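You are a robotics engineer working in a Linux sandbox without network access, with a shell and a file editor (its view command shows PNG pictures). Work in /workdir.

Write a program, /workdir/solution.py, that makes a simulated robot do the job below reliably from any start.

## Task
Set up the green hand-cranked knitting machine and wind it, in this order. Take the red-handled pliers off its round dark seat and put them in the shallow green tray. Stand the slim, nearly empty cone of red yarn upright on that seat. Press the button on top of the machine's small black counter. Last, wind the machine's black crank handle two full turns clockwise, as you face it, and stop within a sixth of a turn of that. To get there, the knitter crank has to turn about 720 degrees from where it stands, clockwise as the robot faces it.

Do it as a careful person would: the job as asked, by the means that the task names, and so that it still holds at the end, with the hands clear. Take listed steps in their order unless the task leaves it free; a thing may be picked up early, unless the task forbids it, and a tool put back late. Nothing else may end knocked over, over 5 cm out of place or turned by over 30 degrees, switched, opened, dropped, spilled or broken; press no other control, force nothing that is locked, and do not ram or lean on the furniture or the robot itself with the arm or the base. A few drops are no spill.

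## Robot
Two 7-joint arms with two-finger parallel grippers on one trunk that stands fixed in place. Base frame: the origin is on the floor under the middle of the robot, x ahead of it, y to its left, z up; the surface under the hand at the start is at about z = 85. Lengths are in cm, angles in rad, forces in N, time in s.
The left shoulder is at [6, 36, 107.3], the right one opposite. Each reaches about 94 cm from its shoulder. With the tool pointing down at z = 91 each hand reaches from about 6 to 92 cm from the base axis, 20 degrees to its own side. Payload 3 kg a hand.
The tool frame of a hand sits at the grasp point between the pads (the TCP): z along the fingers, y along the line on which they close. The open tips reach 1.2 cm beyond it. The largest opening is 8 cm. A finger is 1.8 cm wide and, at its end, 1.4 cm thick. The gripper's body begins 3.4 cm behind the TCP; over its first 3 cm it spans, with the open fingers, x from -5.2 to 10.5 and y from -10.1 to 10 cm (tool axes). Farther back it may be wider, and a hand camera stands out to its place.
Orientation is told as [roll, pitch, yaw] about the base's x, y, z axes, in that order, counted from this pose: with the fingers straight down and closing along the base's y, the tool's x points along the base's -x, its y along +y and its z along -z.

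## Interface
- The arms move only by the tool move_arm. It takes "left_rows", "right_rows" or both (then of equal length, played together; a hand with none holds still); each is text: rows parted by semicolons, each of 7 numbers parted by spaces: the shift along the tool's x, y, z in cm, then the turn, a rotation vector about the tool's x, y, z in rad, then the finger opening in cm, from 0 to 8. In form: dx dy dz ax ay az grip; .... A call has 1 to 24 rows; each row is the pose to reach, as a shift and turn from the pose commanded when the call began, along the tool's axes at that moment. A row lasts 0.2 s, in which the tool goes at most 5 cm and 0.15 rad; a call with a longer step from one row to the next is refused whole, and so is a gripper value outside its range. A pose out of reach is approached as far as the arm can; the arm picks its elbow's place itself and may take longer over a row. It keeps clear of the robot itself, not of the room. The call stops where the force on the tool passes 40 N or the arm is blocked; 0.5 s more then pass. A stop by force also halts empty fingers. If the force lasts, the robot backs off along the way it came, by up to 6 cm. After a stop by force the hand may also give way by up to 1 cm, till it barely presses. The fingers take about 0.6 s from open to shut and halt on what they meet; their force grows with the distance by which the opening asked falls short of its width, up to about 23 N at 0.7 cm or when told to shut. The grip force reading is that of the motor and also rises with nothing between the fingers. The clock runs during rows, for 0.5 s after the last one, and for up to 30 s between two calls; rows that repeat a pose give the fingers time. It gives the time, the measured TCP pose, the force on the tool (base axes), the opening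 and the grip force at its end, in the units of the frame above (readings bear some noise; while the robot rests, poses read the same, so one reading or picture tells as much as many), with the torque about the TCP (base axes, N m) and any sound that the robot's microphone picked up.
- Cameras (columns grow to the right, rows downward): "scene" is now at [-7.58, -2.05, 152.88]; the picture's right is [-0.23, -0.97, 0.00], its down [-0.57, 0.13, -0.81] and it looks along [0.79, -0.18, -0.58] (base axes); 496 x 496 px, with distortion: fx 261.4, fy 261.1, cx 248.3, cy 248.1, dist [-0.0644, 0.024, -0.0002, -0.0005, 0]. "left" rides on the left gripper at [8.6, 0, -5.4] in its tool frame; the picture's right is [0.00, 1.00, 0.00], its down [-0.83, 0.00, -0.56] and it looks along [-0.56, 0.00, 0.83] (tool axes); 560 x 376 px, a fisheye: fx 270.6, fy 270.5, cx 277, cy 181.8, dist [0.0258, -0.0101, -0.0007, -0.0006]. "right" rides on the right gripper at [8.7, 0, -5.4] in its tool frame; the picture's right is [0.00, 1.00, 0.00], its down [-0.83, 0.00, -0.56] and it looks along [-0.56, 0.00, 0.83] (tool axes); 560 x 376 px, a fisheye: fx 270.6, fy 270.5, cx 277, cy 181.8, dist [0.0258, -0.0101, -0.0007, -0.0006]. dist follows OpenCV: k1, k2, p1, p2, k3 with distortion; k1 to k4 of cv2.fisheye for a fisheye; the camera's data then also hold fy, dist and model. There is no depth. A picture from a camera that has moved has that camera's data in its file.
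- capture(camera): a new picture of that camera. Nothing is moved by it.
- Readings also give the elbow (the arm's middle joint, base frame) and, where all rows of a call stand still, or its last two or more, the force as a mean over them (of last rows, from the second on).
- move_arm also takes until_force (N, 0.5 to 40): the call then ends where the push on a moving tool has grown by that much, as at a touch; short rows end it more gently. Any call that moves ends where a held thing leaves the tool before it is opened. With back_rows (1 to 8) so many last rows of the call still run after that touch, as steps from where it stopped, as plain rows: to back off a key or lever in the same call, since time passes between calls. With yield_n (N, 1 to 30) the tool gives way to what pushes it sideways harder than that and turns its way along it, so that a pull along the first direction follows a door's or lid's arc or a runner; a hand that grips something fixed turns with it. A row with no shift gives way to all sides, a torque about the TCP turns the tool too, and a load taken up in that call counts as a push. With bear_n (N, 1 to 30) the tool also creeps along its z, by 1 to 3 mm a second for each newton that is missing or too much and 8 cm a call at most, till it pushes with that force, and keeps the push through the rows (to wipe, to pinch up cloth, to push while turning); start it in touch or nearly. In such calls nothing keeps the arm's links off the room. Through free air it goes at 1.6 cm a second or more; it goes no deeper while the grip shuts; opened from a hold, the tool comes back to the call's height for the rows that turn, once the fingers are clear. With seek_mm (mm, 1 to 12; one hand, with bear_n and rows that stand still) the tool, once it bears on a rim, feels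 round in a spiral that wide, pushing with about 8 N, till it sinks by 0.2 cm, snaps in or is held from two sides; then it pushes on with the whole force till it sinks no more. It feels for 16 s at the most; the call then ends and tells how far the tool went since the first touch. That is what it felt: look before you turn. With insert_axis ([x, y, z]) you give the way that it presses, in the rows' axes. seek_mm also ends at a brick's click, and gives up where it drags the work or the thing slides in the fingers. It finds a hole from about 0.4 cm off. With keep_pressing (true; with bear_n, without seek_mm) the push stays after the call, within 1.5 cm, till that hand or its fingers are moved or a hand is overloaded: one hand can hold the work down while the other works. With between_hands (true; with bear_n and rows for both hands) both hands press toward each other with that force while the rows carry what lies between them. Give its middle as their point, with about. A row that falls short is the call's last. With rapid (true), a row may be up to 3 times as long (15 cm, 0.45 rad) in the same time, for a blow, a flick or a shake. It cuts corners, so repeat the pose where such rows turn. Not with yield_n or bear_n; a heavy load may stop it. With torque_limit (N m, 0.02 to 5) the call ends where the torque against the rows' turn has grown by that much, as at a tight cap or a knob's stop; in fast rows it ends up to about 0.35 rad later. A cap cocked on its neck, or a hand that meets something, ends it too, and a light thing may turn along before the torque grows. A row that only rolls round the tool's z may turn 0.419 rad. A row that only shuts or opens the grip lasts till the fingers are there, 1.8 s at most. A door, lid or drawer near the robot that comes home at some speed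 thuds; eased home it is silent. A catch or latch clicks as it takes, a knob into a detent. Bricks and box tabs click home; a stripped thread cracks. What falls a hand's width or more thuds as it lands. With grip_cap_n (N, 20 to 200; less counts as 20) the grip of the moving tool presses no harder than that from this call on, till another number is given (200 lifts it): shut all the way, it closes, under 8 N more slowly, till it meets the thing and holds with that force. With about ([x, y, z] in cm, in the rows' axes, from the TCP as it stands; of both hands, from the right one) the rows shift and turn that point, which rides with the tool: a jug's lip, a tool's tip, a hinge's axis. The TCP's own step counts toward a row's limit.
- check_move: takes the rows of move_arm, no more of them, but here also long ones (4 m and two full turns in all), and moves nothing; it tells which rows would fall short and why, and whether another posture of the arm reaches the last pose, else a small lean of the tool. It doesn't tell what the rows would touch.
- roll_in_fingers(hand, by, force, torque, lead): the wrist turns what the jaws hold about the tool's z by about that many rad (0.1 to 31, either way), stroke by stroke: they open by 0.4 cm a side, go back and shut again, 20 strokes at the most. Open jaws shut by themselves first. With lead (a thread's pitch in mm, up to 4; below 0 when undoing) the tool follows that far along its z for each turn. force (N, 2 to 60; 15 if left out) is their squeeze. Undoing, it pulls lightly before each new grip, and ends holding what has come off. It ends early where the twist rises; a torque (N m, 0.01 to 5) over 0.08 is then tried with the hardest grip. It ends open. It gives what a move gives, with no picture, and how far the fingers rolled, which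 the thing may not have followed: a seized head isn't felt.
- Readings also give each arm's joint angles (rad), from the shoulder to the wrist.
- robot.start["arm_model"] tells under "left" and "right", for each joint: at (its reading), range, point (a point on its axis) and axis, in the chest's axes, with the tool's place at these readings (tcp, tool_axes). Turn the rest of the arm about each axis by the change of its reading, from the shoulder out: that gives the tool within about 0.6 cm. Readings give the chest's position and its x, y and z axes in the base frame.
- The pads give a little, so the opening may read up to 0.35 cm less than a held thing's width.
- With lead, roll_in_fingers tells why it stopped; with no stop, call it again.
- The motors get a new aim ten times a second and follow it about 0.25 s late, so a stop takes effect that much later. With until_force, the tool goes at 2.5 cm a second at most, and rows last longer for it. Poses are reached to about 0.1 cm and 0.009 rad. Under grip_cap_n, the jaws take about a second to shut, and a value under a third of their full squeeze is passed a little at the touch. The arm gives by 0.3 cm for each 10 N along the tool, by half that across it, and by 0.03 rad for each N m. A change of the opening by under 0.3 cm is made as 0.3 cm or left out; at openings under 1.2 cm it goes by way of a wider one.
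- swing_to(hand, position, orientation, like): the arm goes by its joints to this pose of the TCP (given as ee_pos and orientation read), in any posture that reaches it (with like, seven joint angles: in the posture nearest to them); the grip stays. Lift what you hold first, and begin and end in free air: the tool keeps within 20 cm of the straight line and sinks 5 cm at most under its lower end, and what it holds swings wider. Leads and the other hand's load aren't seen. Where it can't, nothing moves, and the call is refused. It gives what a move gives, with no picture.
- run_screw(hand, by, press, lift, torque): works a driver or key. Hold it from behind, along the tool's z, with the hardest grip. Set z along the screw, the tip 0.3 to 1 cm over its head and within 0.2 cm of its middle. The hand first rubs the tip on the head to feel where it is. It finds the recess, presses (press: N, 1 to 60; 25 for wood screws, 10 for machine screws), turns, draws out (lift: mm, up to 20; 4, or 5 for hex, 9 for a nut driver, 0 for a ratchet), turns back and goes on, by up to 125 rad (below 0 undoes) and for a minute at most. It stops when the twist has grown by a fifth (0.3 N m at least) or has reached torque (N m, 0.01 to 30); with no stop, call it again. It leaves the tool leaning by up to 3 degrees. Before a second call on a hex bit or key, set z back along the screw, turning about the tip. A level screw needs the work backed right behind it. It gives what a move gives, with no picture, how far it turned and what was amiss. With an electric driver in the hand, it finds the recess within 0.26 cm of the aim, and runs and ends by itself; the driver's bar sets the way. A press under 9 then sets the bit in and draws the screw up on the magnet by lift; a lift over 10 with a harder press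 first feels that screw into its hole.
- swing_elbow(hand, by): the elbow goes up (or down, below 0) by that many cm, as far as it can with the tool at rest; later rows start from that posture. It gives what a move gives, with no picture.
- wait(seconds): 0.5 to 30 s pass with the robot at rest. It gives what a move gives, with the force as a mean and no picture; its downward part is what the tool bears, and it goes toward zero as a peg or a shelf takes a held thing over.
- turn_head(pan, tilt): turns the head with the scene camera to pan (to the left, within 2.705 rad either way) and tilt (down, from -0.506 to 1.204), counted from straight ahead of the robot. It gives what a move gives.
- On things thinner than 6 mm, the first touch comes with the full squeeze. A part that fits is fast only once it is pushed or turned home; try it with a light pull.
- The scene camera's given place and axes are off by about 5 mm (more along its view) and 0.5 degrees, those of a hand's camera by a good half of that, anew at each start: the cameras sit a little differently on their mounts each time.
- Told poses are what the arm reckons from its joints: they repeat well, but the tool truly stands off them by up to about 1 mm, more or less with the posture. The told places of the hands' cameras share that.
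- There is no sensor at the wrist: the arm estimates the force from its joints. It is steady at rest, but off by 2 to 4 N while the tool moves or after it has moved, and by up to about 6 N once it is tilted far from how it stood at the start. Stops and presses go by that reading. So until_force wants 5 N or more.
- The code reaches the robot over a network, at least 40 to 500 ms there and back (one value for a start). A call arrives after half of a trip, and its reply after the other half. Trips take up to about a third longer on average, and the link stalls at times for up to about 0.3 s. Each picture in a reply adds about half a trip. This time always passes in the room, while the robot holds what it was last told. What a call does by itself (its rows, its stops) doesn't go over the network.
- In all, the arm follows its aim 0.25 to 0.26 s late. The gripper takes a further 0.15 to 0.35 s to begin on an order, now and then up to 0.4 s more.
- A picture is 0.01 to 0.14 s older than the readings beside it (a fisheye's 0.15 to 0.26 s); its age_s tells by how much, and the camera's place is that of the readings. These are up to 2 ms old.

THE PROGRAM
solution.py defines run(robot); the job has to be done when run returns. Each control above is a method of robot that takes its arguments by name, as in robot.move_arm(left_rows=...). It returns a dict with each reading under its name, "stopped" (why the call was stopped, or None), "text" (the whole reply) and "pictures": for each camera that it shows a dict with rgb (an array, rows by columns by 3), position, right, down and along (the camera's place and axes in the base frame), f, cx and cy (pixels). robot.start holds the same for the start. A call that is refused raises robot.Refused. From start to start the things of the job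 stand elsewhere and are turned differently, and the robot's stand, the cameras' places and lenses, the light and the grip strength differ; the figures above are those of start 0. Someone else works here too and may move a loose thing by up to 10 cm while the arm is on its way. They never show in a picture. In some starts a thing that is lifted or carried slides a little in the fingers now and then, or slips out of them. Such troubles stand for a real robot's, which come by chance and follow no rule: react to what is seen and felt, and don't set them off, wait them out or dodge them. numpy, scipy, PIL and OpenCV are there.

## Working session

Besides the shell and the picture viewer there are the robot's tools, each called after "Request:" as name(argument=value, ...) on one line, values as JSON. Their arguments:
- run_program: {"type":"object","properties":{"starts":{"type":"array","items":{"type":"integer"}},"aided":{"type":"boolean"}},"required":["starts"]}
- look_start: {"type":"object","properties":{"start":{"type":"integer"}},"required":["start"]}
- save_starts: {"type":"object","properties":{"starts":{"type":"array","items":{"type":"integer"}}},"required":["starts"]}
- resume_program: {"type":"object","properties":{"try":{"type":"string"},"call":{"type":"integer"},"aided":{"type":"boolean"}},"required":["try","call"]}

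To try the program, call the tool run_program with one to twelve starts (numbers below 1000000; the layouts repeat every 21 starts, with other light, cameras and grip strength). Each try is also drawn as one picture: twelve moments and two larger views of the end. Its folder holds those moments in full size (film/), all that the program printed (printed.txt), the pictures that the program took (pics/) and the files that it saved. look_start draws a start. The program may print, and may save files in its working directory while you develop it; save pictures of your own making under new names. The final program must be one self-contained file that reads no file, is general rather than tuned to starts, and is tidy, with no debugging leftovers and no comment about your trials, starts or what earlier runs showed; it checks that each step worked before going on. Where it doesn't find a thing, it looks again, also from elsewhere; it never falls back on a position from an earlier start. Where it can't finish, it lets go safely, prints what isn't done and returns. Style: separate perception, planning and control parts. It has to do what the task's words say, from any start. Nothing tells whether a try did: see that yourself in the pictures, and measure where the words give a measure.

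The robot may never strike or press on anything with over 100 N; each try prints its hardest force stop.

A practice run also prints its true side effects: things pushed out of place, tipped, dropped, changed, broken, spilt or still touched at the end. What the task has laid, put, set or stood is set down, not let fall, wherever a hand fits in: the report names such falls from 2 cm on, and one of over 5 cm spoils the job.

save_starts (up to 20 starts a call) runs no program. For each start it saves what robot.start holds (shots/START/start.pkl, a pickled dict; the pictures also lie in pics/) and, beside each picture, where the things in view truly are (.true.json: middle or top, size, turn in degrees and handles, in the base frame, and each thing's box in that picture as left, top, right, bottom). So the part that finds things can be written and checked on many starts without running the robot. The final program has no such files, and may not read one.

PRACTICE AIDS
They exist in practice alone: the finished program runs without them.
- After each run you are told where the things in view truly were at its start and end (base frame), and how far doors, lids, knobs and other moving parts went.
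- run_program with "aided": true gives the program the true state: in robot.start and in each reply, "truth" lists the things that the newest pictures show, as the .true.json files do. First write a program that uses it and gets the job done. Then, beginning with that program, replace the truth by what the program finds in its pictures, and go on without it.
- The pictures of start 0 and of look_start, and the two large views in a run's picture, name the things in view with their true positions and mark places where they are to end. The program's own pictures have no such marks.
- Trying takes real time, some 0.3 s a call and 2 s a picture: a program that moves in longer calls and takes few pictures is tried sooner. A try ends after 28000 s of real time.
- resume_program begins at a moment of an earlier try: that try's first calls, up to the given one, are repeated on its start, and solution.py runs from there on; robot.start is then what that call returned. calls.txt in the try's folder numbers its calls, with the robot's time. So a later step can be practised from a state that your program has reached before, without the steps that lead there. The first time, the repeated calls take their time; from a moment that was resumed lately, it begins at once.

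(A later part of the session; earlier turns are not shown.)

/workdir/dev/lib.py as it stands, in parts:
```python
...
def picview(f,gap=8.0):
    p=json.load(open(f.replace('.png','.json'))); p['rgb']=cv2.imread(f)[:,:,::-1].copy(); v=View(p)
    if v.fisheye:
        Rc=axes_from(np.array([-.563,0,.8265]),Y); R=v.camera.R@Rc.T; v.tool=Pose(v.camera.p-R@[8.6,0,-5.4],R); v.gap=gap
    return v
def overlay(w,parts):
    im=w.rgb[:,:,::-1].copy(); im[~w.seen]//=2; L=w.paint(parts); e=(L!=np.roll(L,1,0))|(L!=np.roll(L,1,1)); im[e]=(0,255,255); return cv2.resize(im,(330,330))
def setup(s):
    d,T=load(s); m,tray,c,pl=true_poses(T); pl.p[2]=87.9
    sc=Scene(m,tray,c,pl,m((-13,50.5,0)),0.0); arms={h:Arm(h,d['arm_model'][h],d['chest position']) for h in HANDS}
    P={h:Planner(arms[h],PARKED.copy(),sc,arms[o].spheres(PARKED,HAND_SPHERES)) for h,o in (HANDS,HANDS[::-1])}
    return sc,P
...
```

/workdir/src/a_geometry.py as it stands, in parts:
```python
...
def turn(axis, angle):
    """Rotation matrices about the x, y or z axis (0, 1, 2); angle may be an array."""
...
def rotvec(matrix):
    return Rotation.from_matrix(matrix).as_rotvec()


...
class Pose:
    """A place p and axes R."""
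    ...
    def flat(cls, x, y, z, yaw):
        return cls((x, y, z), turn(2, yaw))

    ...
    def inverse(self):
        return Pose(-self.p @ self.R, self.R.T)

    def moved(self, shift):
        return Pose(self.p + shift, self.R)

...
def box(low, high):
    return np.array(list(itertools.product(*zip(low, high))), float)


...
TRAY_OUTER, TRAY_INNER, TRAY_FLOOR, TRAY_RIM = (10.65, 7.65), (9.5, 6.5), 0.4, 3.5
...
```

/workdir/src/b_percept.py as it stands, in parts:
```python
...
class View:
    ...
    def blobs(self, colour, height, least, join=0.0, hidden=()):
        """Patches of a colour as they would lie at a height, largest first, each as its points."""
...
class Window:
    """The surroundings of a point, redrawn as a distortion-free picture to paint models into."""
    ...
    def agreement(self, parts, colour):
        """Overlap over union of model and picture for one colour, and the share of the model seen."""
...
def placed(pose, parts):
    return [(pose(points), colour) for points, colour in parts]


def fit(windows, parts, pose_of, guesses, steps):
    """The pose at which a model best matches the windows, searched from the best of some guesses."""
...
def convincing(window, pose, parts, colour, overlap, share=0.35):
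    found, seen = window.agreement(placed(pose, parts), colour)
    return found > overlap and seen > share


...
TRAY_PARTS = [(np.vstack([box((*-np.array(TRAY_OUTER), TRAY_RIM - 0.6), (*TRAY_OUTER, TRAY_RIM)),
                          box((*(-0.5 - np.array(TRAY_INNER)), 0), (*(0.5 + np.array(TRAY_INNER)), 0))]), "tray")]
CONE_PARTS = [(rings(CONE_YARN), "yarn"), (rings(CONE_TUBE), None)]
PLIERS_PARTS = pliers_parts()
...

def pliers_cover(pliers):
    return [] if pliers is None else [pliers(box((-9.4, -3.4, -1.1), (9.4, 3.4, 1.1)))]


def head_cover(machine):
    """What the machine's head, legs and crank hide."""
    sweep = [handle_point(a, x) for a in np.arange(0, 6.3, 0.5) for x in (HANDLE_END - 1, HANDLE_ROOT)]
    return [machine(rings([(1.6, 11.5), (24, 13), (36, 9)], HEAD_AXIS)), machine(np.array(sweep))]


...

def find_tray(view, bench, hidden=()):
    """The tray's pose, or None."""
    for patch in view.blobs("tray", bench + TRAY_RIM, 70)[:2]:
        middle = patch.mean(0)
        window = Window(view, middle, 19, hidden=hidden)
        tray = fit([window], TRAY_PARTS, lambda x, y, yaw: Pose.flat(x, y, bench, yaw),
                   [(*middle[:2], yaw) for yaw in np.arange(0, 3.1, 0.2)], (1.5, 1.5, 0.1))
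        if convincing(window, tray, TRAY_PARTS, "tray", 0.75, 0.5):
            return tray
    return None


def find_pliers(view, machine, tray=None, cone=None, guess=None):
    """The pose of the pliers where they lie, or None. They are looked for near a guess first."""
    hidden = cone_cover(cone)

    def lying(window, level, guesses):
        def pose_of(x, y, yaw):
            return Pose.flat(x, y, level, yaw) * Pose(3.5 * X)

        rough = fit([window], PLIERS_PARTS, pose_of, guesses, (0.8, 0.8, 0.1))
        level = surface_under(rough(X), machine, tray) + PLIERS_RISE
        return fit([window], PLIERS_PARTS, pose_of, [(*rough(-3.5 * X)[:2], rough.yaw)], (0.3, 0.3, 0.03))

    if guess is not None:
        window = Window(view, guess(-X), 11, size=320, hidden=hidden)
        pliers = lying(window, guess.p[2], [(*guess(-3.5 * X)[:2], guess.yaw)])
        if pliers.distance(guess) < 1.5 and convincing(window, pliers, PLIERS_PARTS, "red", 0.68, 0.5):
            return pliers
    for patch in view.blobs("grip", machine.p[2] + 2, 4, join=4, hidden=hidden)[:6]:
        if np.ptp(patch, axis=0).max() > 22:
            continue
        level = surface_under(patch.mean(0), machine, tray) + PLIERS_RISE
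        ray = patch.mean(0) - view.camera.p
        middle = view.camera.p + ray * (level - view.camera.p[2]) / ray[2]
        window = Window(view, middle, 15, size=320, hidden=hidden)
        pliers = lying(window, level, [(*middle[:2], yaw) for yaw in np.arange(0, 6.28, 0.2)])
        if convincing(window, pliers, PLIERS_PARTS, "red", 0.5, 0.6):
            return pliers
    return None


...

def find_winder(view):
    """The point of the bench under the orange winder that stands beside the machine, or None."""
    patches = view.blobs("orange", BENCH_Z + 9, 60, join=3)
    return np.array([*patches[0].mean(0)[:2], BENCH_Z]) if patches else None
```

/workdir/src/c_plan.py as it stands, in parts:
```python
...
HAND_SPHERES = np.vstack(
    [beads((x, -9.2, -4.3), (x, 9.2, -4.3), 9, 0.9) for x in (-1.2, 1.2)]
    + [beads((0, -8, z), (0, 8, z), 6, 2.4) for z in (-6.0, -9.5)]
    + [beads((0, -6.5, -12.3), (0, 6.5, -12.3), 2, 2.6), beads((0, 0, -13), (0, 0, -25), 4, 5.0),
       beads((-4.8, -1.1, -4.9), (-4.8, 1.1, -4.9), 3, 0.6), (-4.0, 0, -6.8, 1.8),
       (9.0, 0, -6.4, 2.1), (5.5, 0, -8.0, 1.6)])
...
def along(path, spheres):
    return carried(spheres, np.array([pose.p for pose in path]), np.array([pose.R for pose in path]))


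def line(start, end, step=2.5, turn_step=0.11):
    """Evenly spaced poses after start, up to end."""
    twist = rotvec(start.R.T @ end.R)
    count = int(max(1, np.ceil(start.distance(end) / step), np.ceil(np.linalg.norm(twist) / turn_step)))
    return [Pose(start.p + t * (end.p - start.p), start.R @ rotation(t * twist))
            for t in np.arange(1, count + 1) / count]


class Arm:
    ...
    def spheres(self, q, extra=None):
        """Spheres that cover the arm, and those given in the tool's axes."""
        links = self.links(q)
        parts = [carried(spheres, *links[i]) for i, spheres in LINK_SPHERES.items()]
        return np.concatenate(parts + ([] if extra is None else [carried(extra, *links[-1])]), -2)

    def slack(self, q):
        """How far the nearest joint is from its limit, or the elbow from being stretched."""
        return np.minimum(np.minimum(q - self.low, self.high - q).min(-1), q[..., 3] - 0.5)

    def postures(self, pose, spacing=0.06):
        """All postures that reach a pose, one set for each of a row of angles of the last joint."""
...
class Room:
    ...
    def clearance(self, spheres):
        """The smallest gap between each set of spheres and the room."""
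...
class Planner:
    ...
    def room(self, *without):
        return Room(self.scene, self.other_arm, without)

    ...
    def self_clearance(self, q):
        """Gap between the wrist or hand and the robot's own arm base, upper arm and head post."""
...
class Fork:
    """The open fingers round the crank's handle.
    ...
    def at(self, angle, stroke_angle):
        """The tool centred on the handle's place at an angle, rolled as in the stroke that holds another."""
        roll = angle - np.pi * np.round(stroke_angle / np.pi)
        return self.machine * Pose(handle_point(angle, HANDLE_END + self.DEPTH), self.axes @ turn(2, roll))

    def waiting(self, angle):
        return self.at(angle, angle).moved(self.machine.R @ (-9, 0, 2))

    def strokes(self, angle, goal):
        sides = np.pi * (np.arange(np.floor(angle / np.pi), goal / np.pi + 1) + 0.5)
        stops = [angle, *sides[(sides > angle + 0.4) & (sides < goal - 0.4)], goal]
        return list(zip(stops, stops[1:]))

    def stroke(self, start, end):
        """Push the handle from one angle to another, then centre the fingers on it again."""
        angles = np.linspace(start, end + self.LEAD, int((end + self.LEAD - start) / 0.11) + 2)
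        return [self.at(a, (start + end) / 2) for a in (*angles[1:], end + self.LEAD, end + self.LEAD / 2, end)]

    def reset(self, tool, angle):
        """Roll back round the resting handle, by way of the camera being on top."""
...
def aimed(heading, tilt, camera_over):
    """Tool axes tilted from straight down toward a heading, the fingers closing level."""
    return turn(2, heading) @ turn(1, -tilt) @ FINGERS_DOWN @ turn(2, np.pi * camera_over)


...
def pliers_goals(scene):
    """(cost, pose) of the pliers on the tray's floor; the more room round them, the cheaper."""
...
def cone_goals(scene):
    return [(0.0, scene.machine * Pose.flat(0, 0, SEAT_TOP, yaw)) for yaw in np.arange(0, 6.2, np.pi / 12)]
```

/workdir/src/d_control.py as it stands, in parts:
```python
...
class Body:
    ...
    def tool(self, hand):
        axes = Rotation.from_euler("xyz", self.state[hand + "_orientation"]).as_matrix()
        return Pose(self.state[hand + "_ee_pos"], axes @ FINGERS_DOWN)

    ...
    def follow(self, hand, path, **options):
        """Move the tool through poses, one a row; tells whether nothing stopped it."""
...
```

View /workdir/dev/c1.png

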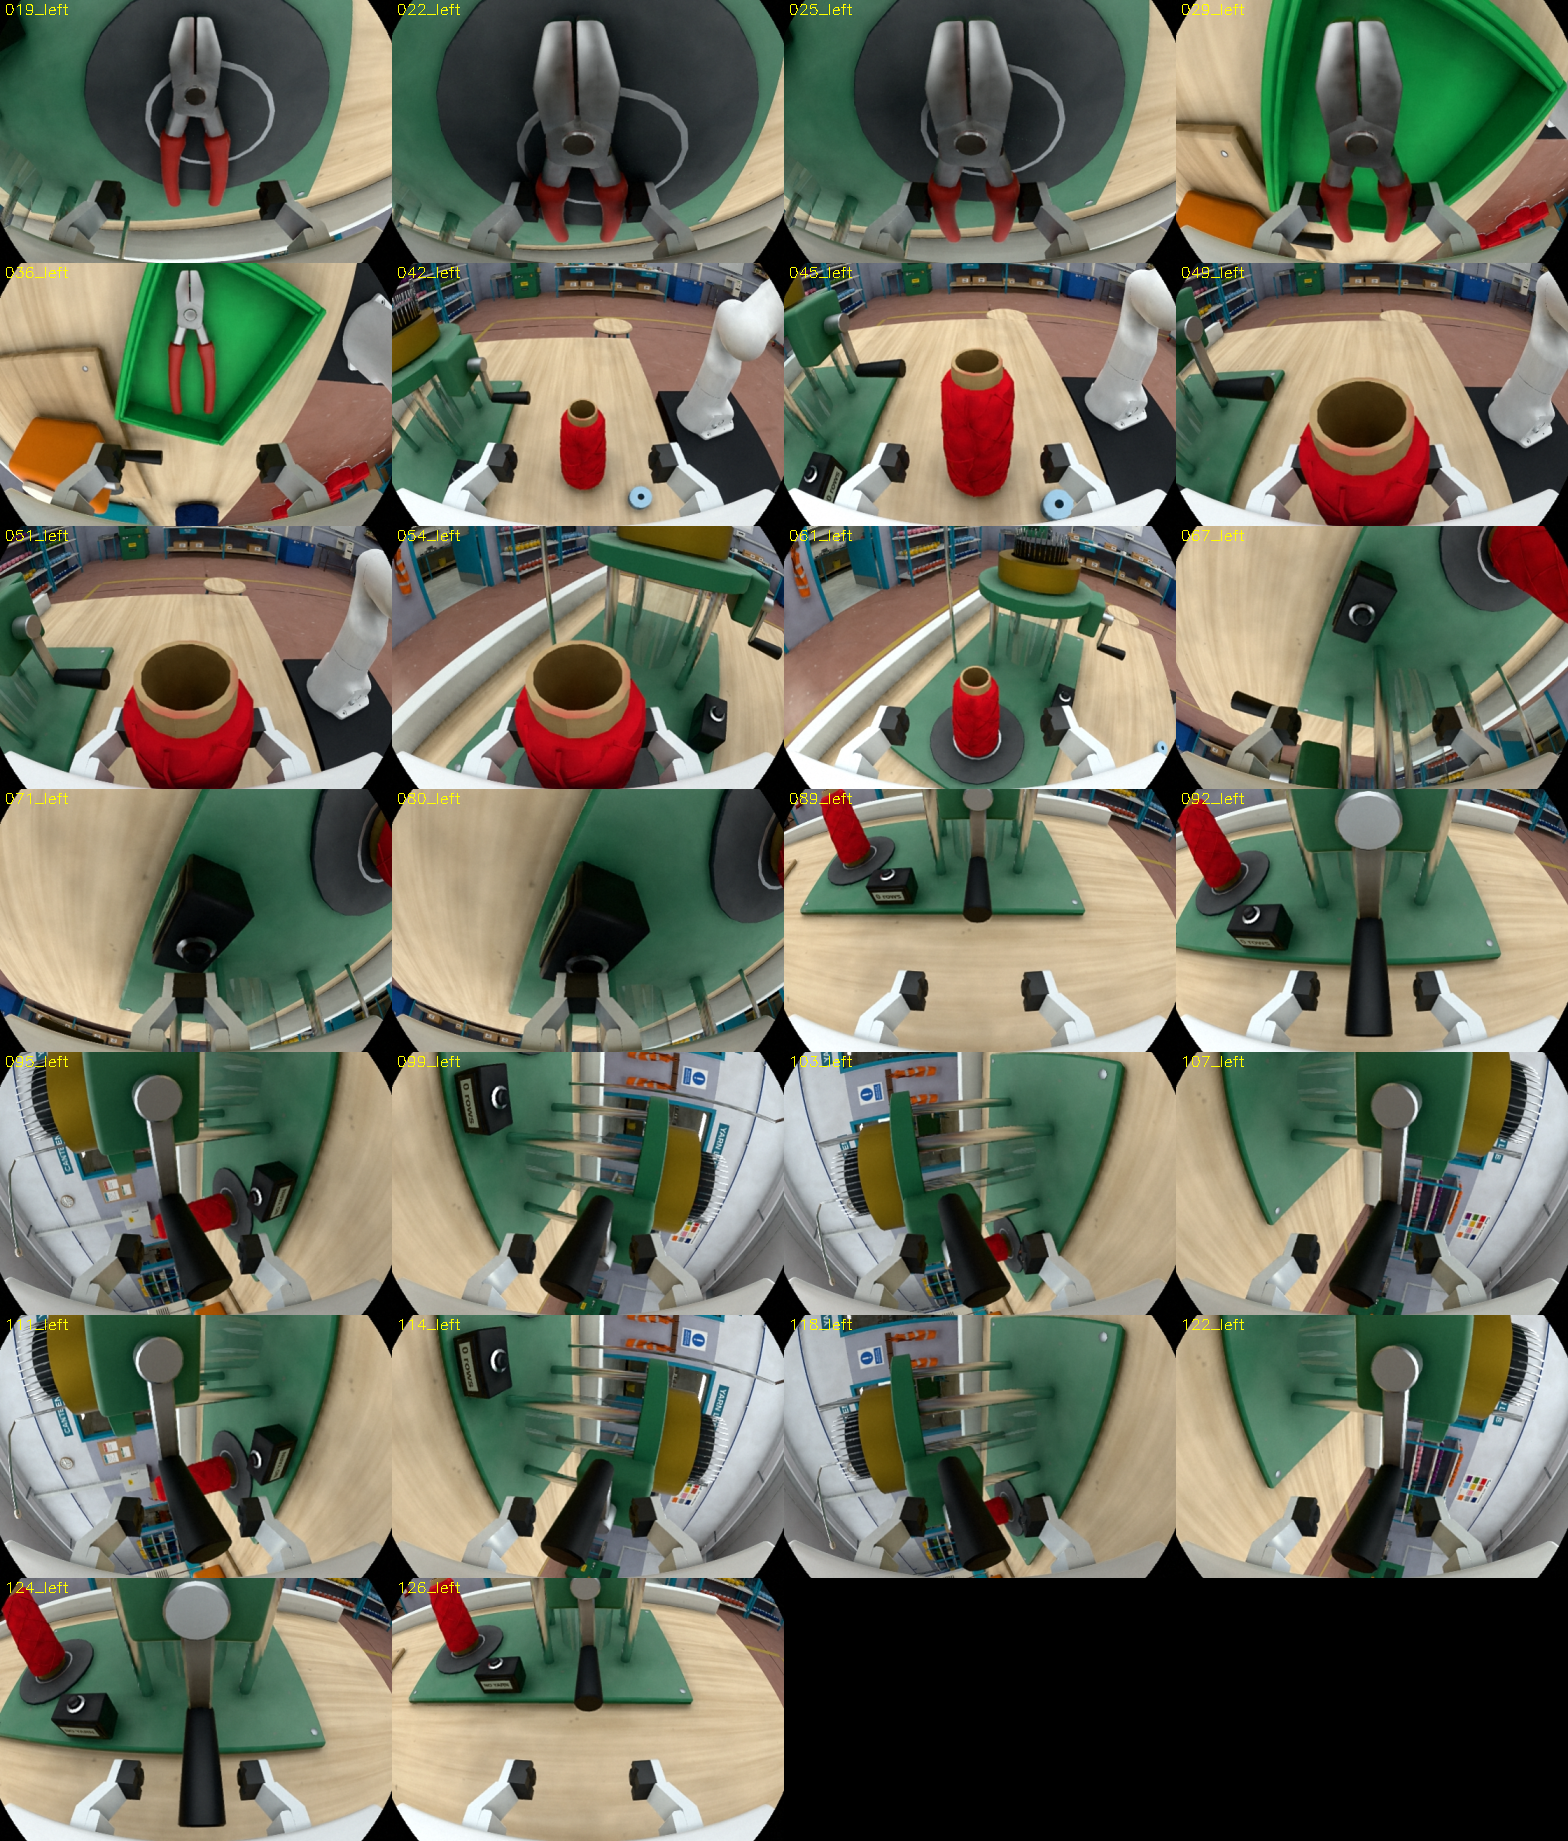

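```bash
cd /workdir && cat > dev/t3.py <<'E'
exec(open('dev/lib.py').read())
for s in map(int,sys.argv[1:]):
    sc,P=setup(s); sc.pliers=pliers_goals(sc)[0][1]; sc.cone=cone_goals(sc)[0][1]
    p=P['right']; room=p.room('crank')
    for droop in (0.2,0.35,0.5,0.65):
      for swivel in (-0.5,-0.25,0,0.25,0.5):
        fork=Fork(sc.machine,droop,swivel); o=f'{s} {droop} {swivel}: '
        path = [fork.waiting(0), *line(fork.waiting(0), fork.at(0,0))]
        for a,b in fork.strokes(0,4*np.pi): path += fork.reset(path[-1], a) + fork.stroke(a,b)
        st=p.arm.postures(path[0]); o+=f'fits {room.clearance(along(path,HAND_SPHERES)).min():.1f} n {len(st)}'
        if len(st):
            tr,g=p.arm.follow(st,path); o+=f' len {len(tr)}/{len(path)+1} good {g.sum()}'
            if g.any():
                t=tr[:,g]; sc_=p.self_clearance(t).min(0); o+=f' self {sc_.max():.1f} room {room.clearance(p.arm.spheres(t)).min(0).max():.1f} slack {p.arm.slack(t).min(0).max():.2f} q0 {t[0,sc_.argmax()]}'
        print(o)
E
python dev/t3.py 4 7
```

```text
4 0.2 -0.5: fits 2.5 n 24 len 248/248 good 2 self -3.5 room 13.4 slack 0.11 q0 [-0.91 -0.68  1.1   2.93 -2.5   0.59  0.19]
4 0.2 -0.25: fits 4.7 n 0
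4 0.2 0: fits 6.3 n 0
4 0.2 0.25: fits 4.7 n 32 len 19/248 good 0
4 0.2 0.5: fits 2.5 n 86 len 80/248 good 0
4 0.35 -0.5: fits 1.9 n 27 len 248/248 good 7 self -0.2 room 12.6 slack 0.15 q0 [-0.34 -0.45  0.32  2.93 -2.46  0.61 -0.29]
4 0.35 -0.25: fits 4.0 n 0
4 0.35 0: fits 5.2 n 0
4 0.35 0.25: fits 4.0 n 49 len 140/248 good 0
4 0.35 0.5: fits 1.9 n 93 len 78/248 good 0
4 0.5 -0.5: fits 1.2 n 42 len 248/248 good 14 self 0.9 room 11.8 slack 0.22 q0 [-0.37 -0.45  0.27  2.87 -2.4   0.4  -0.41]
4 0.5 -0.25: fits 3.0 n 33 len 109/248 good 0
4 0.5 0: fits 3.6 n 39 len 106/248 good 0
4 0.5 0.25: fits 3.0 n 68 len 138/248 good 0
4 0.5 0.5: fits 1.2 n 116 len 75/248 good 0
4 0.65 -0.5: fits 0.3 n 62 len 248/248 good 11 self 2.7 room 12.1 slack 0.21 q0 [-2.52  0.65  2.29  2.92 -2.09  0.68 -1.13]
4 0.65 -0.25: fits 1.5 n 67 len 248/248 good 14 self 1.1 room 13.0 slack 0.16 q0 [ 0.64 -0.7  -1.03  2.89 -2.33  0.47 -1.25]
4 0.65 0: fits 1.9 n 69 len 248/248 good 2 self 1.3 room 10.8 slack 0.12 q0 [-2.38  0.91  1.8   2.86 -2.37  0.36 -1.67]
4 0.65 0.25: fits 1.5 n 87 len 106/248 good 0
4 0.65 0.5: fits 0.3 n 111 len 72/248 good 0
7 0.2 -0.5: fits 2.5 n 36 len 93/248 good 0
7 0.2 -0.25: fits 4.7 n 0
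7 0.2 0: fits 6.3 n 30 len 6/248 good 0
7 0.2 0.25: fits 4.7 n 71 len 248/248 good 6 self 6.8 room 15.0 slack 0.18 q0 [-1.59 -0.5   1.21  2.86  2.42  1.31  0.67]
7 0.2 0.5: fits 2.5 n 195 len 79/248 good 0
7 0.35 -0.5: fits 1.9 n 49 len 248/248 good 20 self 4.5 room 12.5 slack 0.13 q0 [-0.46 -0.25  0.28  2.76 -2.65  0.62 -0.23]
7 0.35 -0.25: fits 4.0 n 0
7 0.35 0: fits 5.2 n 50 len 19/248 good 0
7 0.35 0.25: fits 4.0 n 93 len 248/248 good 4 self 7.4 room 14.8 slack 0.19 q0 [-2.43  0.45  2.03  2.71  2.26  0.49  0.19]
7 0.35 0.5: fits 1.9 n 180 len 77/248 good 0
7 0.5 -0.5: fits 1.2 n 72 len 248/248 good 25 self 5.8 room 13.3 slack 0.25 q0 [ 0.95 -0.79 -1.28  2.81 -2.43  0.88 -1.13]
7 0.5 -0.25: fits 3.0 n 76 len 138/248 good 0
7 0.5 0: fits 3.6 n 81 len 52/248 good 0
7 0.5 0.25: fits 3.0 n 105 len 131/248 good 0
7 0.5 0.5: fits 1.2 n 149 len 75/248 good 0
7 0.65 -0.5: fits 0.3 n 83 len 248/248 good 26 self 7.7 room 13.5 slack 0.42 q0 [-2.17  0.9   1.83  2.78 -2.21  0.88 -1.37]
7 0.65 -0.25: fits 1.5 n 94 len 248/248 good 12 self 6.8 room 13.0 slack 0.28 q0 [ 0.89 -0.72 -1.34  2.7  -2.36  0.46 -1.37]
7 0.65 0: fits 1.9 n 97 len 248/248 good 2 self 7.6 room 10.5 slack 0.13 q0 [-2.2   0.92  1.62  2.66 -2.33  0.32 -1.79]
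7 0.65 0.25: fits 1.5 n 150 len 104/248 good 0
7 0.65 0.5: fits 0.3 n 118 len 45/248 good 0
```

```bash
cd /workdir && cat > dev/t3.py <<'E'
exec(open('dev/lib.py').read())
for s in map(int,sys.argv[1:]):
    sc,P=setup(s); sc.pliers=pliers_goals(sc)[0][1]; sc.cone=cone_goals(sc)[0][1]
    p=P['right']; room=p.room('crank')
    for droop in (0.35,0.5,0.65,0.8):
      for swivel in (-0.5,-0.25,0,0.25,0.5):
        fork=Fork(sc.machine,droop,swivel); fork.axes=aimed(swivel,np.pi/2-droop,False); o=f'{s} {droop} {swivel}: '
        path = [fork.waiting(0), *line(fork.waiting(0), fork.at(0,0))]
        for a,b in fork.strokes(0,4*np.pi): path += fork.reset(path[-1], a) + fork.stroke(a,b)
        st=p.arm.postures(path[0]); o+=f'fits {room.clearance(along(path,HAND_SPHERES)).min():.1f} n {len(st)}'
        if len(st):
            tr,g=p.arm.follow(st,path); o+=f' len {len(tr)}/{len(path)+1} good {g.sum()}'
            if g.any():
                t=tr[:,g]; sc_=p.self_clearance(t).min(0); o+=f' self {sc_.max():.1f} room {room.clearance(p.arm.spheres(t)).min(0).max():.1f} slack {p.arm.slack(t).min(0).max():.2f} q0 {t[0,sc_.argmax()]}'
        print(o)
E
python dev/t3.py 4; grep -n "" runs/004_start11/printed.txt | tail -30 | cut -c1-200
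```

```text
4 0.35 -0.5: fits 1.9 n 41 len 48/248 good 0
4 0.35 -0.25: fits 3.1 n 0
4 0.35 0: fits 3.1 n 0
4 0.35 0.25: fits 3.1 n 40 len 46/248 good 0
4 0.35 0.5: fits 1.9 n 75 len 50/248 good 0
4 0.5 -0.5: fits 1.2 n 55 len 103/248 good 0
4 0.5 -0.25: fits 3.2 n 18 len 16/248 good 0
4 0.5 0: fits 4.6 n 41 len 15/248 good 0
4 0.5 0.25: fits 3.2 n 69 len 52/248 good 0
4 0.5 0.5: fits 1.2 n 103 len 110/248 good 0
4 0.65 -0.5: fits 0.6 n 66 len 108/248 good 0
4 0.65 -0.25: fits 2.4 n 50 len 248/248 good 4 self -7.7 room 10.1 slack 0.10 q0 [ 2.04  1.17 -1.71  2.92  2.29  0.61 -1.25]
4 0.65 0: fits 3.8 n 62 len 248/248 good 12 self -2.8 room 12.0 slack 0.13 q0 [-0.84 -0.61  0.88  2.88  2.32  0.44 -2.03]
4 0.65 0.25: fits 2.4 n 89 len 248/248 good 7 self 3.3 room 12.0 slack 0.11 q0 [-0.66 -0.51  0.55  2.9   2.04  0.55 -2.15]
4 0.65 0.5: fits 0.6 n 103 len 248/248 good 2 self 1.1 room 12.6 slack 0.10 q0 [ 1.65  1.15 -1.95  2.93  2.01  1.54 -1.97]
4 0.8 -0.5: fits -0.0 n 86 len 248/248 good 2 self -8.4 room 9.6 slack 0.13 q0 [ 2.02  1.54 -1.61  2.91  1.89  0.85 -0.53]
4 0.8 -0.25: fits 1.6 n 72 len 248/248 good 2 self -7.3 room 10.2 slack 0.10 q0 [ 1.99  1.41 -1.7   2.94  2.02  0.9  -0.95]
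4 0.8 0: fits 2.9 n 73 len 248/248 good 9 self 3.9 room 10.2 slack 0.17 q0 [-0.52 -0.43  0.58  2.81  2.07  0.18 -1.91]
4 0.8 0.25: fits 1.6 n 121 len 248/248 good 11 self 5.5 room 11.2 slack 0.20 q0 [-0.1  -0.42  0.05  2.85  1.76  0.23 -1.97]
4 0.8 0.5: fits -0.0 n 83 len 248/248 good 22 self 8.2 room 13.2 slack 0.17 q0 [ 0.55 -0.6  -0.74  2.93  0.98  0.11 -1.67]
7: t 11.8 p [64.34, -2.03, 96.52] o [0.002, 1.045, -3.142] F [0.6, -0.8, -1.7] T [0.2, -0.11, 0.28] gap 2.28 23.2 q [1.229, 0.475, -0.747, 1.984, -1.861, 0.283, -0.707] stop None []
8:45 t 13.7 p [64.39, 2.74, 98.38] o [-0.014, 1.044, 3.126] F [2.3, -4.2, -6.1] T [0.53, -0.03, 0.05] gap 2.34 22.8 q [1.237, 0.49, -0.7, 1.92, -1.625, 0.318, -0.913] stop None []
9:     42.6 []
10:90 t 15.6 p [64.36, 5.02, 103.52] o [0.012, 1.053, -3.126] F [1.7, -3.6, -3.8] T [0.25, 0.0, 0.15] gap 2.28 23.1 q [1.258, 0.422, -0.688, 1.899, -1.449, 0.365, -1.141] stop None []
11:     86.6 []
12:{'name': 'knitter crank', 'centre': [67.8, 2.5, 103.2], 'handles': [[65.3, 5.0, 103.1]], 'moves': 'turns', 'axis': [1.0, 0.0, 0.0], 'pivot': [71.8, -2.0, 103.5], 'now': 86.6, 'shut_open': [0.0, 360
13:135 t 17.9 p [64.29, 3.69, 108.76] o [-0.031, 1.051, 3.12] F [10.3, 12.0, 0.4] T [0.57, -0.18, 0.1] gap 2.21 23.2 q [1.246, 0.298, -0.679, 1.93, -1.391, 0.387, -1.271] stop None []
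14:     125.6 []
15:180 t 20.0 p [64.08, -2.19, 110.78] o [0.002, 1.042, 3.142] F [2.5, 5.8, 4.2] T [0.53, 0.06, 0.16] gap 2.31 22.9 q [1.222, 0.155, -0.71, 2.04, -1.471, 0.387, -1.307] stop None []
16:     181.7 []
17:{'name': 'knitter crank', 'centre': [67.8, -2.1, 108.0], 'handles': [[65.3, -2.2, 110.5]], 'moves': 'turns', 'axis': [1.0, 0.0, 0.0], 'pivot': [71.8, -2.0, 103.5], 'now': 181.8, 'shut_open': [0.0, 
18:225 t 22.2 p [64.14, -6.92, 108.24] o [0.017, 1.045, -3.124] F [-0.2, 5.5, -1.4] T [0.4, 0.14, 0.19] gap 2.34 22.5 q [1.18, 0.129, -0.745, 2.112, -1.682, 0.333, -1.152] stop None []
19:     225.0 []
20:270 t 24.1 p [64.31, -8.96, 103.59] o [0.005, 1.047, -3.14] F [-2.7, 4.1, 0.7] T [0.39, -0.02, 0.37] gap 2.28 22.3 q [1.189, 0.216, -0.798, 2.115, -1.908, 0.279, -0.878] stop None []
21:     267.6 []
22:{'name': 'knitter crank', 'centre': [67.8, -6.5, 103.7], 'handles': [[65.3, -9.0, 103.8]], 'moves': 'turns', 'axis': [1.0, 0.0, 0.0], 'pivot': [71.8, -2.0, 103.5], 'now': 267.8, 'shut_open': [0.0, 
23:315 t 26.4 p [64.35, -7.55, 98.43] o [-0.018, 1.047, 3.119] F [-5.7, -5.1, 0.5] T [0.47, 0.06, -0.03] gap 2.28 23.4 q [1.143, 0.346, -0.723, 2.073, -2.03, 0.291, -0.649] stop None []
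24:     307.3 []
25:360 t 28.2 p [64.48, -2.04, 96.21] o [0.014, 1.047, -3.128] F [1.5, -5.3, -6.4] T [0.51, -0.06, 0.37] gap 2.24 23.0 q [1.159, 0.459, -0.665, 1.984, -1.881, 0.318, -0.719] stop None []
26:     359.5 []
27:405 t 30.2 p [64.44, 2.92, 98.6] o [0.003, 1.047, -3.14] F [3.7, -3.9, -4.8] T [0.55, -0.08, 0.17] gap 2.34 22.9 q [1.199, 0.475, -0.651, 1.918, -1.63, 0.342, -0.934] stop None []
28:     404.5 []
29:450 t 32.1 p [64.34, 4.99, 103.47] o [0.016, 1.047, -3.135] F [4.5, -3.9, -3.2] T [0.3, 0.11, -0.01] gap 2.28 23.0 q [1.196, 0.403, -0.611, 1.897, -1.456, 0.401, -1.152] stop None []
30:     443.3 []
31:{'name': 'knitter crank', 'centre': [67.8, 2.5, 103.0], 'handles': [[65.3, 5.0, 102.7]], 'moves': 'turns', 'axis': [1.0, 0.0, 0.0], 'pivot': [71.8, -2.0, 103.5], 'now': 443.3, 'shut_open': [0.0, 36
32:495 t 34.3 p [64.21, 3.79, 108.87] o [-0.038, 1.061, 3.123] F [14.7, 15.3, 4.2] T [0.58, 0.02, 0.07] gap 2.18 22.7 q [1.187, 0.284, -0.613, 1.93, -1.442, 0.4, -1.241] stop None []
33:     483.9 []
34:540 t 35.9 p [64.0, 1.5, 111.86] o [-0.068, 1.061, 3.096] F [1.3, 3.8, 9.0] T [0.34, -0.02, 0.32] gap 0.0 18.1 q [1.169, 0.192, -0.611, 1.972, -1.436, 0.403, -1.299] stop stopped in row 5 (right ha
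35:     507.3 []
36:{'name': 'knitter crank', 'centre': [67.8, -0.6, 107.8], 'handles': [[65.3, 0.2, 110.1]], 'moves': 'turns', 'axis': [1.0, 0.0, 0.0], 'pivot': [71.8, -2.0, 103.5], 'now': 521.5, 'shut_open': [0.0, 3
```

```bash
cd /workdir && cat > dev/t3.py <<'E'
exec(open('dev/lib.py').read())
for s in map(int,sys.argv[1:]):
    sc,P=setup(s); sc.pliers=pliers_goals(sc)[0][1]; sc.cone=cone_goals(sc)[0][1]
    p=P['right']; room=p.room('crank')
    for over in (True,False):
     for droop in (0.35,0.5,0.65):
      for swivel in (-0.4,-0.2,0,0.2,0.4):
        fork=Fork(sc.machine,droop,swivel); fork.axes=aimed(swivel,np.pi/2-droop,over); o=f'{s} {over} {droop} {swivel}: '
        path = [fork.at(0,0).moved((-4,0,2.5)), *line(fork.at(0,0).moved((-4,0,2.5)), fork.at(0,0))]
        for a,b in fork.strokes(0,2*np.pi): path += fork.reset(path[-1], a) + fork.stroke(a,b)
        st=p.arm.postures(path[0],0.03); o+=f'fits {room.clearance(along(path,HAND_SPHERES)).min():.1f} n {len(st)}'
        if len(st):
            tr,g=p.arm.follow(st,path); o+=f' len {len(tr)}/{len(path)+1} good {g.sum()}'
            if g.any():
                t=tr[:,g]; sc_=p.self_clearance(t).min(0); o+=f' self {sc_.max():.1f} room {room.clearance(p.arm.spheres(t)).min(0).max():.1f} slack {p.arm.slack(t).min(0).max():.2f} q0 {t[0,sc_.argmax()]}'
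        print(o)
E
python dev/t3.py 4
```

```text
4 True 0.35 -0.4: fits 2.7 n 105 len 128/128 good 29 self 3.6 room 13.6 slack 0.14 q0 [ 0.9  -0.59 -1.08  2.86 -2.58  0.89 -0.8 ]
4 True 0.35 -0.2: fits 4.4 n 0
4 True 0.35 0: fits 5.2 n 34 len 3/128 good 0
4 True 0.35 0.2: fits 4.4 n 136 len 78/128 good 0
4 True 0.35 0.4: fits 2.7 n 194 len 128/128 good 6 self 7.2 room 13.3 slack 0.21 q0 [-2.48  0.43  2.17  2.74  2.15  0.53  0.31]
4 True 0.5 -0.4: fits 2.0 n 148 len 128/128 good 48 self 4.9 room 13.9 slack 0.25 q0 [ 0.59 -0.4  -0.75  2.77 -2.43  0.58 -0.74]
4 True 0.5 -0.2: fits 3.2 n 152 len 128/128 good 6 self 3.8 room 10.0 slack 0.10 q0 [-2.17  0.87  1.81  2.8  -2.57  0.67 -1.25]
4 True 0.5 0: fits 3.6 n 162 len 104/128 good 0
4 True 0.5 0.2: fits 3.2 n 180 len 77/128 good 0
4 True 0.5 0.4: fits 2.0 n 234 len 74/128 good 0
4 True 0.65 -0.4: fits 0.9 n 166 len 128/128 good 49 self 6.9 room 13.8 slack 0.34 q0 [ 0.65 -0.42 -0.86  2.73 -2.2   0.46 -1.01]
4 True 0.65 -0.2: fits 1.7 n 181 len 128/128 good 34 self 6.0 room 13.2 slack 0.29 q0 [ 1.01 -0.99 -1.36  2.79 -2.27  0.71 -1.58]
4 True 0.65 0: fits 1.9 n 190 len 128/128 good 16 self 6.2 room 12.0 slack 0.22 q0 [ 0.99 -0.92 -1.43  2.73 -2.32  0.43 -1.7 ]
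4 True 0.65 0.2: fits 1.7 n 204 len 128/128 good 4 self 7.4 room 10.0 slack 0.10 q0 [-2.13  1.03  1.59  2.69 -2.19  0.31 -2.09]
4 True 0.65 0.4: fits 0.9 n 326 len 70/128 good 0
4 False 0.35 -0.4: fits 2.7 n 71 len 45/128 good 0
4 False 0.35 -0.2: fits 3.1 n 0
4 False 0.35 0: fits 3.1 n 34 len 3/128 good 0
4 False 0.35 0.2: fits 3.1 n 132 len 128/128 good 16 self -3.8 room 12.2 slack 0.15 q0 [ 1.85  0.7  -1.96  2.88  2.51  1.04 -2.24]
4 False 0.35 0.4: fits 2.7 n 168 len 128/128 good 10 self -0.2 room 12.9 slack 0.14 q0 [ 1.56  1.08 -1.76  2.9   2.46  1.55 -2.03]
4 False 0.5 -0.4: fits 2.0 n 126 len 49/128 good 0
4 False 0.5 -0.2: fits 3.5 n 120 len 47/128 good 0
4 False 0.5 0: fits 4.6 n 163 len 128/128 good 18 self -5.2 room 12.9 slack 0.17 q0 [-1.25 -0.87  1.31  2.82  2.51  0.76 -1.91]
4 False 0.5 0.2: fits 3.5 n 181 len 128/128 good 26 self -3.2 room 14.1 slack 0.19 q0 [-1.28 -0.76  1.19  2.84  2.33  0.93 -2.06]
4 False 0.5 0.4: fits 2.0 n 234 len 128/128 good 12 self -0.4 room 14.1 slack 0.18 q0 [ 1.59  1.12 -1.81  2.86  2.29  1.47 -1.94]
4 False 0.65 -0.4: fits 1.3 n 156 len 128/128 good 14 self -5.4 room 9.0 slack 0.15 q0 [ 1.87  1.07 -1.61  2.72  2.23  0.4  -1.13]
4 False 0.65 -0.2: fits 2.7 n 150 len 128/128 good 20 self -5.4 room 11.3 slack 0.26 q0 [ 1.88  0.98 -1.73  2.76  2.3   0.55 -1.46]
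4 False 0.65 0: fits 3.8 n 172 len 128/128 good 52 self -2.5 room 12.7 slack 0.28 q0 [ 2.18  0.43 -2.18  2.7   2.37  0.36 -2.15]
4 False 0.65 0.2: fits 2.7 n 204 len 128/128 good 41 self 4.7 room 13.2 slack 0.24 q0 [-0.63 -0.32  0.55  2.72  2.14  0.42 -2.24]
4 False 0.65 0.4: fits 1.3 n 376 len 128/128 good 78 self 9.6 room 13.3 slack 0.22 q0 [-2.13  0.7   1.75  2.93 -0.1  -0.28 -0.86]
```

```bash
cd /workdir && python - <<'E'
s=open('src/b_percept.py').read()
old=s[s.index('def find_tray('):s.index('def find_pliers(')]
new='''def find_tray(view, bench, hidden=()):
    """The tray's pose, or None."""
    for patch in view.blobs("tray", bench + TRAY_RIM, 60, join=7)[:2]:
        middle = patch.mean(0)
        window = Window(view, middle, 19, size=260, hidden=hidden)
        tray = fit([window], TRAY_PARTS, lambda x, y, yaw: Pose.flat(x, y, bench, yaw),
                   [(*middle[:2], yaw) for yaw in np.arange(0, 3.1, 0.2)], (1.5, 1.5, 0.1))
        if convincing(window, tray, TRAY_PARTS, "tray", 0.8, 0.4):
            return tray
    return None


'''
s=s.replace(old,new)
s=s.replace('''def find_winder(view):''','''def find_grip(view, parts, grip):
    """The tool's pose in the axes of the thing it holds, which may have slid or swivelled; or None."""
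    def pose_of(dx, dz, swivel):
        return view.tool * Pose((dx, 0, dz), turn(1, swivel)) * grip.inverse()

    window = Window(view, view.tool(2 * X), 8, size=300)
    guesses = itertools.product((0, -1.5, 1.5), (0, 1), (0, -0.2, 0.2, -0.5, 0.5))
    pose = fit([window], parts, pose_of, guesses, (0.4, 0.4, 0.06))
    return pose.inverse() * view.tool if convincing(window, pose, parts, parts[-1][1] or parts[0][1], 0.6, 0.2) else None


def find_winder(view):''')
open('src/b_percept.py','w').write(s)
E
cat > dev/t4.py <<'E'
exec(open('dev/lib.py').read())
D='runs/007_start17/pics/'
ims=[]
v0=picview(D+'022_left.png',4.92); grip=Pose.flat(77.71,3.28,87.9,2.891).inverse()*v0.tool
for f in('022','025','029'):
    v=picview(D+f+'_left.png',4.92); t0=time.time(); g=find_grip(v,PLIERS_PARTS,grip); d=grip.inverse()*g; print(f,d.p,rotvec(d.R),time.time()-t0)
    w=Window(v,v.tool(2*X),8,300); ims.append(overlay(w,placed(v.tool*g.inverse(),PLIERS_PARTS))); print(w.agreement(placed(v.tool*g.inverse(),PLIERS_PARTS),'red'))
for f,gap,hid in(('029',4.92,pliers_cover(v.tool*grip.inverse())),('036',8,pliers_cover(Pose.flat(42.87,39.02,86.2,-1.507)))):
    v=picview(D+f+'_left.png',gap); t=find_tray(v,85,hid); print(t and (t.p,np.degrees(t.yaw)))
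    t=t or Pose.flat(41.5,39.1,85,np.radians(-109)); w=Window(v,t.p+3*Z,19,260,hid); ims.append(overlay(w,placed(t,TRAY_PARTS))); print(w.agreement(placed(t,TRAY_PARTS),'tray'))
v0=picview(D+'049_left.png',5.64); grip=Pose((43.7,-14.2,85)).inverse()*v0.tool
for f in('049','051','054'):
    v=picview(D+f+'_left.png',5.64); t0=time.time(); g=find_grip(v,CONE_PARTS,grip); d=grip.inverse()*g; print(f,d.p,rotvec(d.R),time.time()-t0)
    w=Window(v,v.tool(2*X),8,300); ims.append(overlay(w,placed(v.tool*g.inverse(),CONE_PARTS))); print(w.agreement(placed(v.tool*g.inverse(),CONE_PARTS),'yarn'))
cv2.imwrite('dev/c1.png',np.vstack([np.hstack(ims[:4]),np.hstack(ims[4:])]))
E
python dev/t4.py
```

```text
022 [ 0.01 -0.    0.1 ] [ 0.   -0.06 -0.  ] 0.09179162979125977
(np.float64(0.6928571428571428), np.float64(0.867515923566879))
025 [-0.02 -0.    0.29] [-0.   -0.06 -0.  ] 0.07410955429077148
(np.float64(0.7193500738552437), np.float64(0.8536269430051814))
029 [0.02 0.   0.22] [-0.    0.11 -0.  ] 0.06804513931274414
(np.float64(0.6377952755905512), np.float64(0.7808641975308642))
None
(np.float64(0.9321776814734561), np.float64(0.19056753262999876))
(array([41.69, 39.17, 85.  ]), np.float64(70.90352714743939))
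(np.float64(0.9808126410835214), np.float64(0.5277901952019073))
049 [ 1.45 -0.   -0.29] [0.  0.2 0. ] 0.02791118621826172
(np.float64(0.8731848983543078), np.float64(0.3889795918367347))
051 [ 1.45  0.   -0.29] [-0.   0.2  0. ] 0.027994632720947266
(np.float64(0.8723404255319149), np.float64(0.3889795918367347))
054 [ 1.41 -0.   -0.23] [-0.   0.2 -0. ] 0.029085159301757812
(np.float64(0.8709990300678953), np.float64(0.3835169318645451))
```

View /workdir/dev/c1.png

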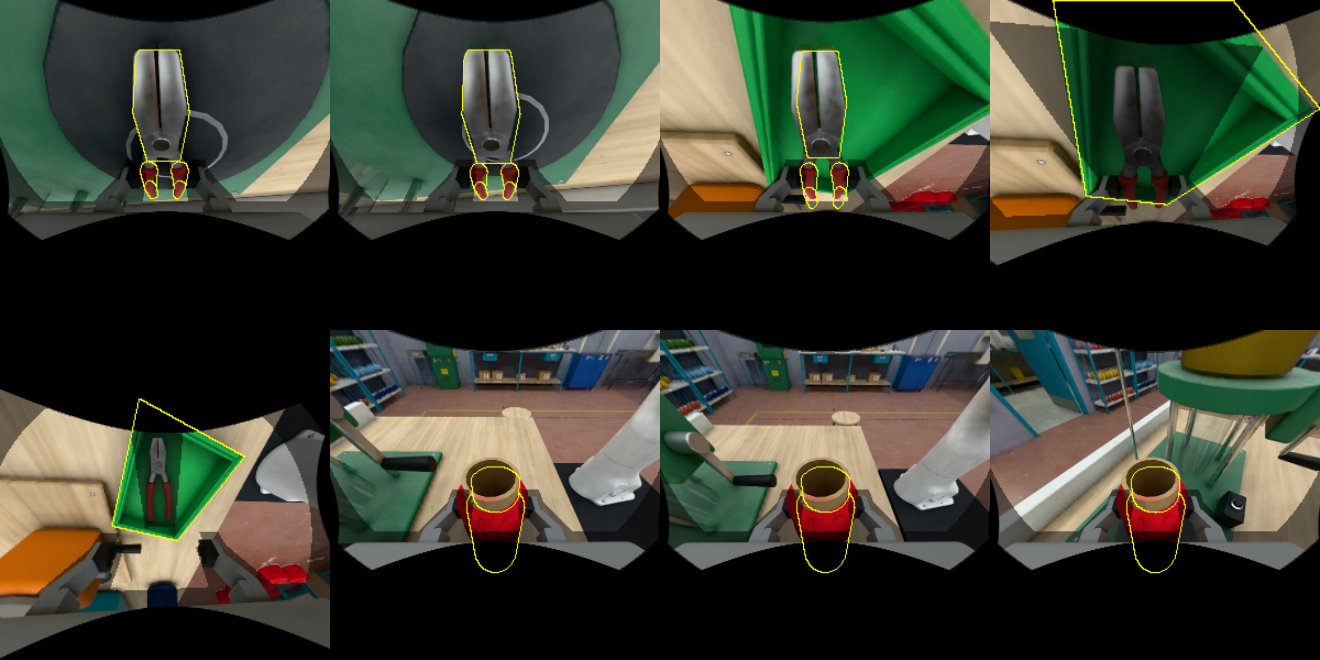

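```bash
cd /workdir && python - <<'E'
s=open('src/b_percept.py').read()
old=s[s.index('def pliers_cover('):s.index('def head_cover(')]
new='''def pliers_cover(pliers):
    if pliers is None:
        return []
    return [pliers(box((2.5, -1.7, -0.7), (9.2, 1.7, 0.7))), pliers(box((-9.4, -3.2, -1.0), (2.5, 3.2, 1.0)))]


'''
s=s.replace(old,new)
s=s.replace('"tray", 0.8, 0.4)','"tray", 0.8, 0.25)')
open('src/b_percept.py','w').write(s)
E
python dev/t4.py | sed -n 7,10p
```

```text
(array([41.7 , 39.17, 85.  ]), np.float64(70.18732990352588))
(np.float64(0.9877834335955576), np.float64(0.45002297314230816))
(array([41.69, 39.17, 85.  ]), np.float64(70.90352714743939))
(np.float64(0.9837685250529288), np.float64(0.6331396215169125))
```

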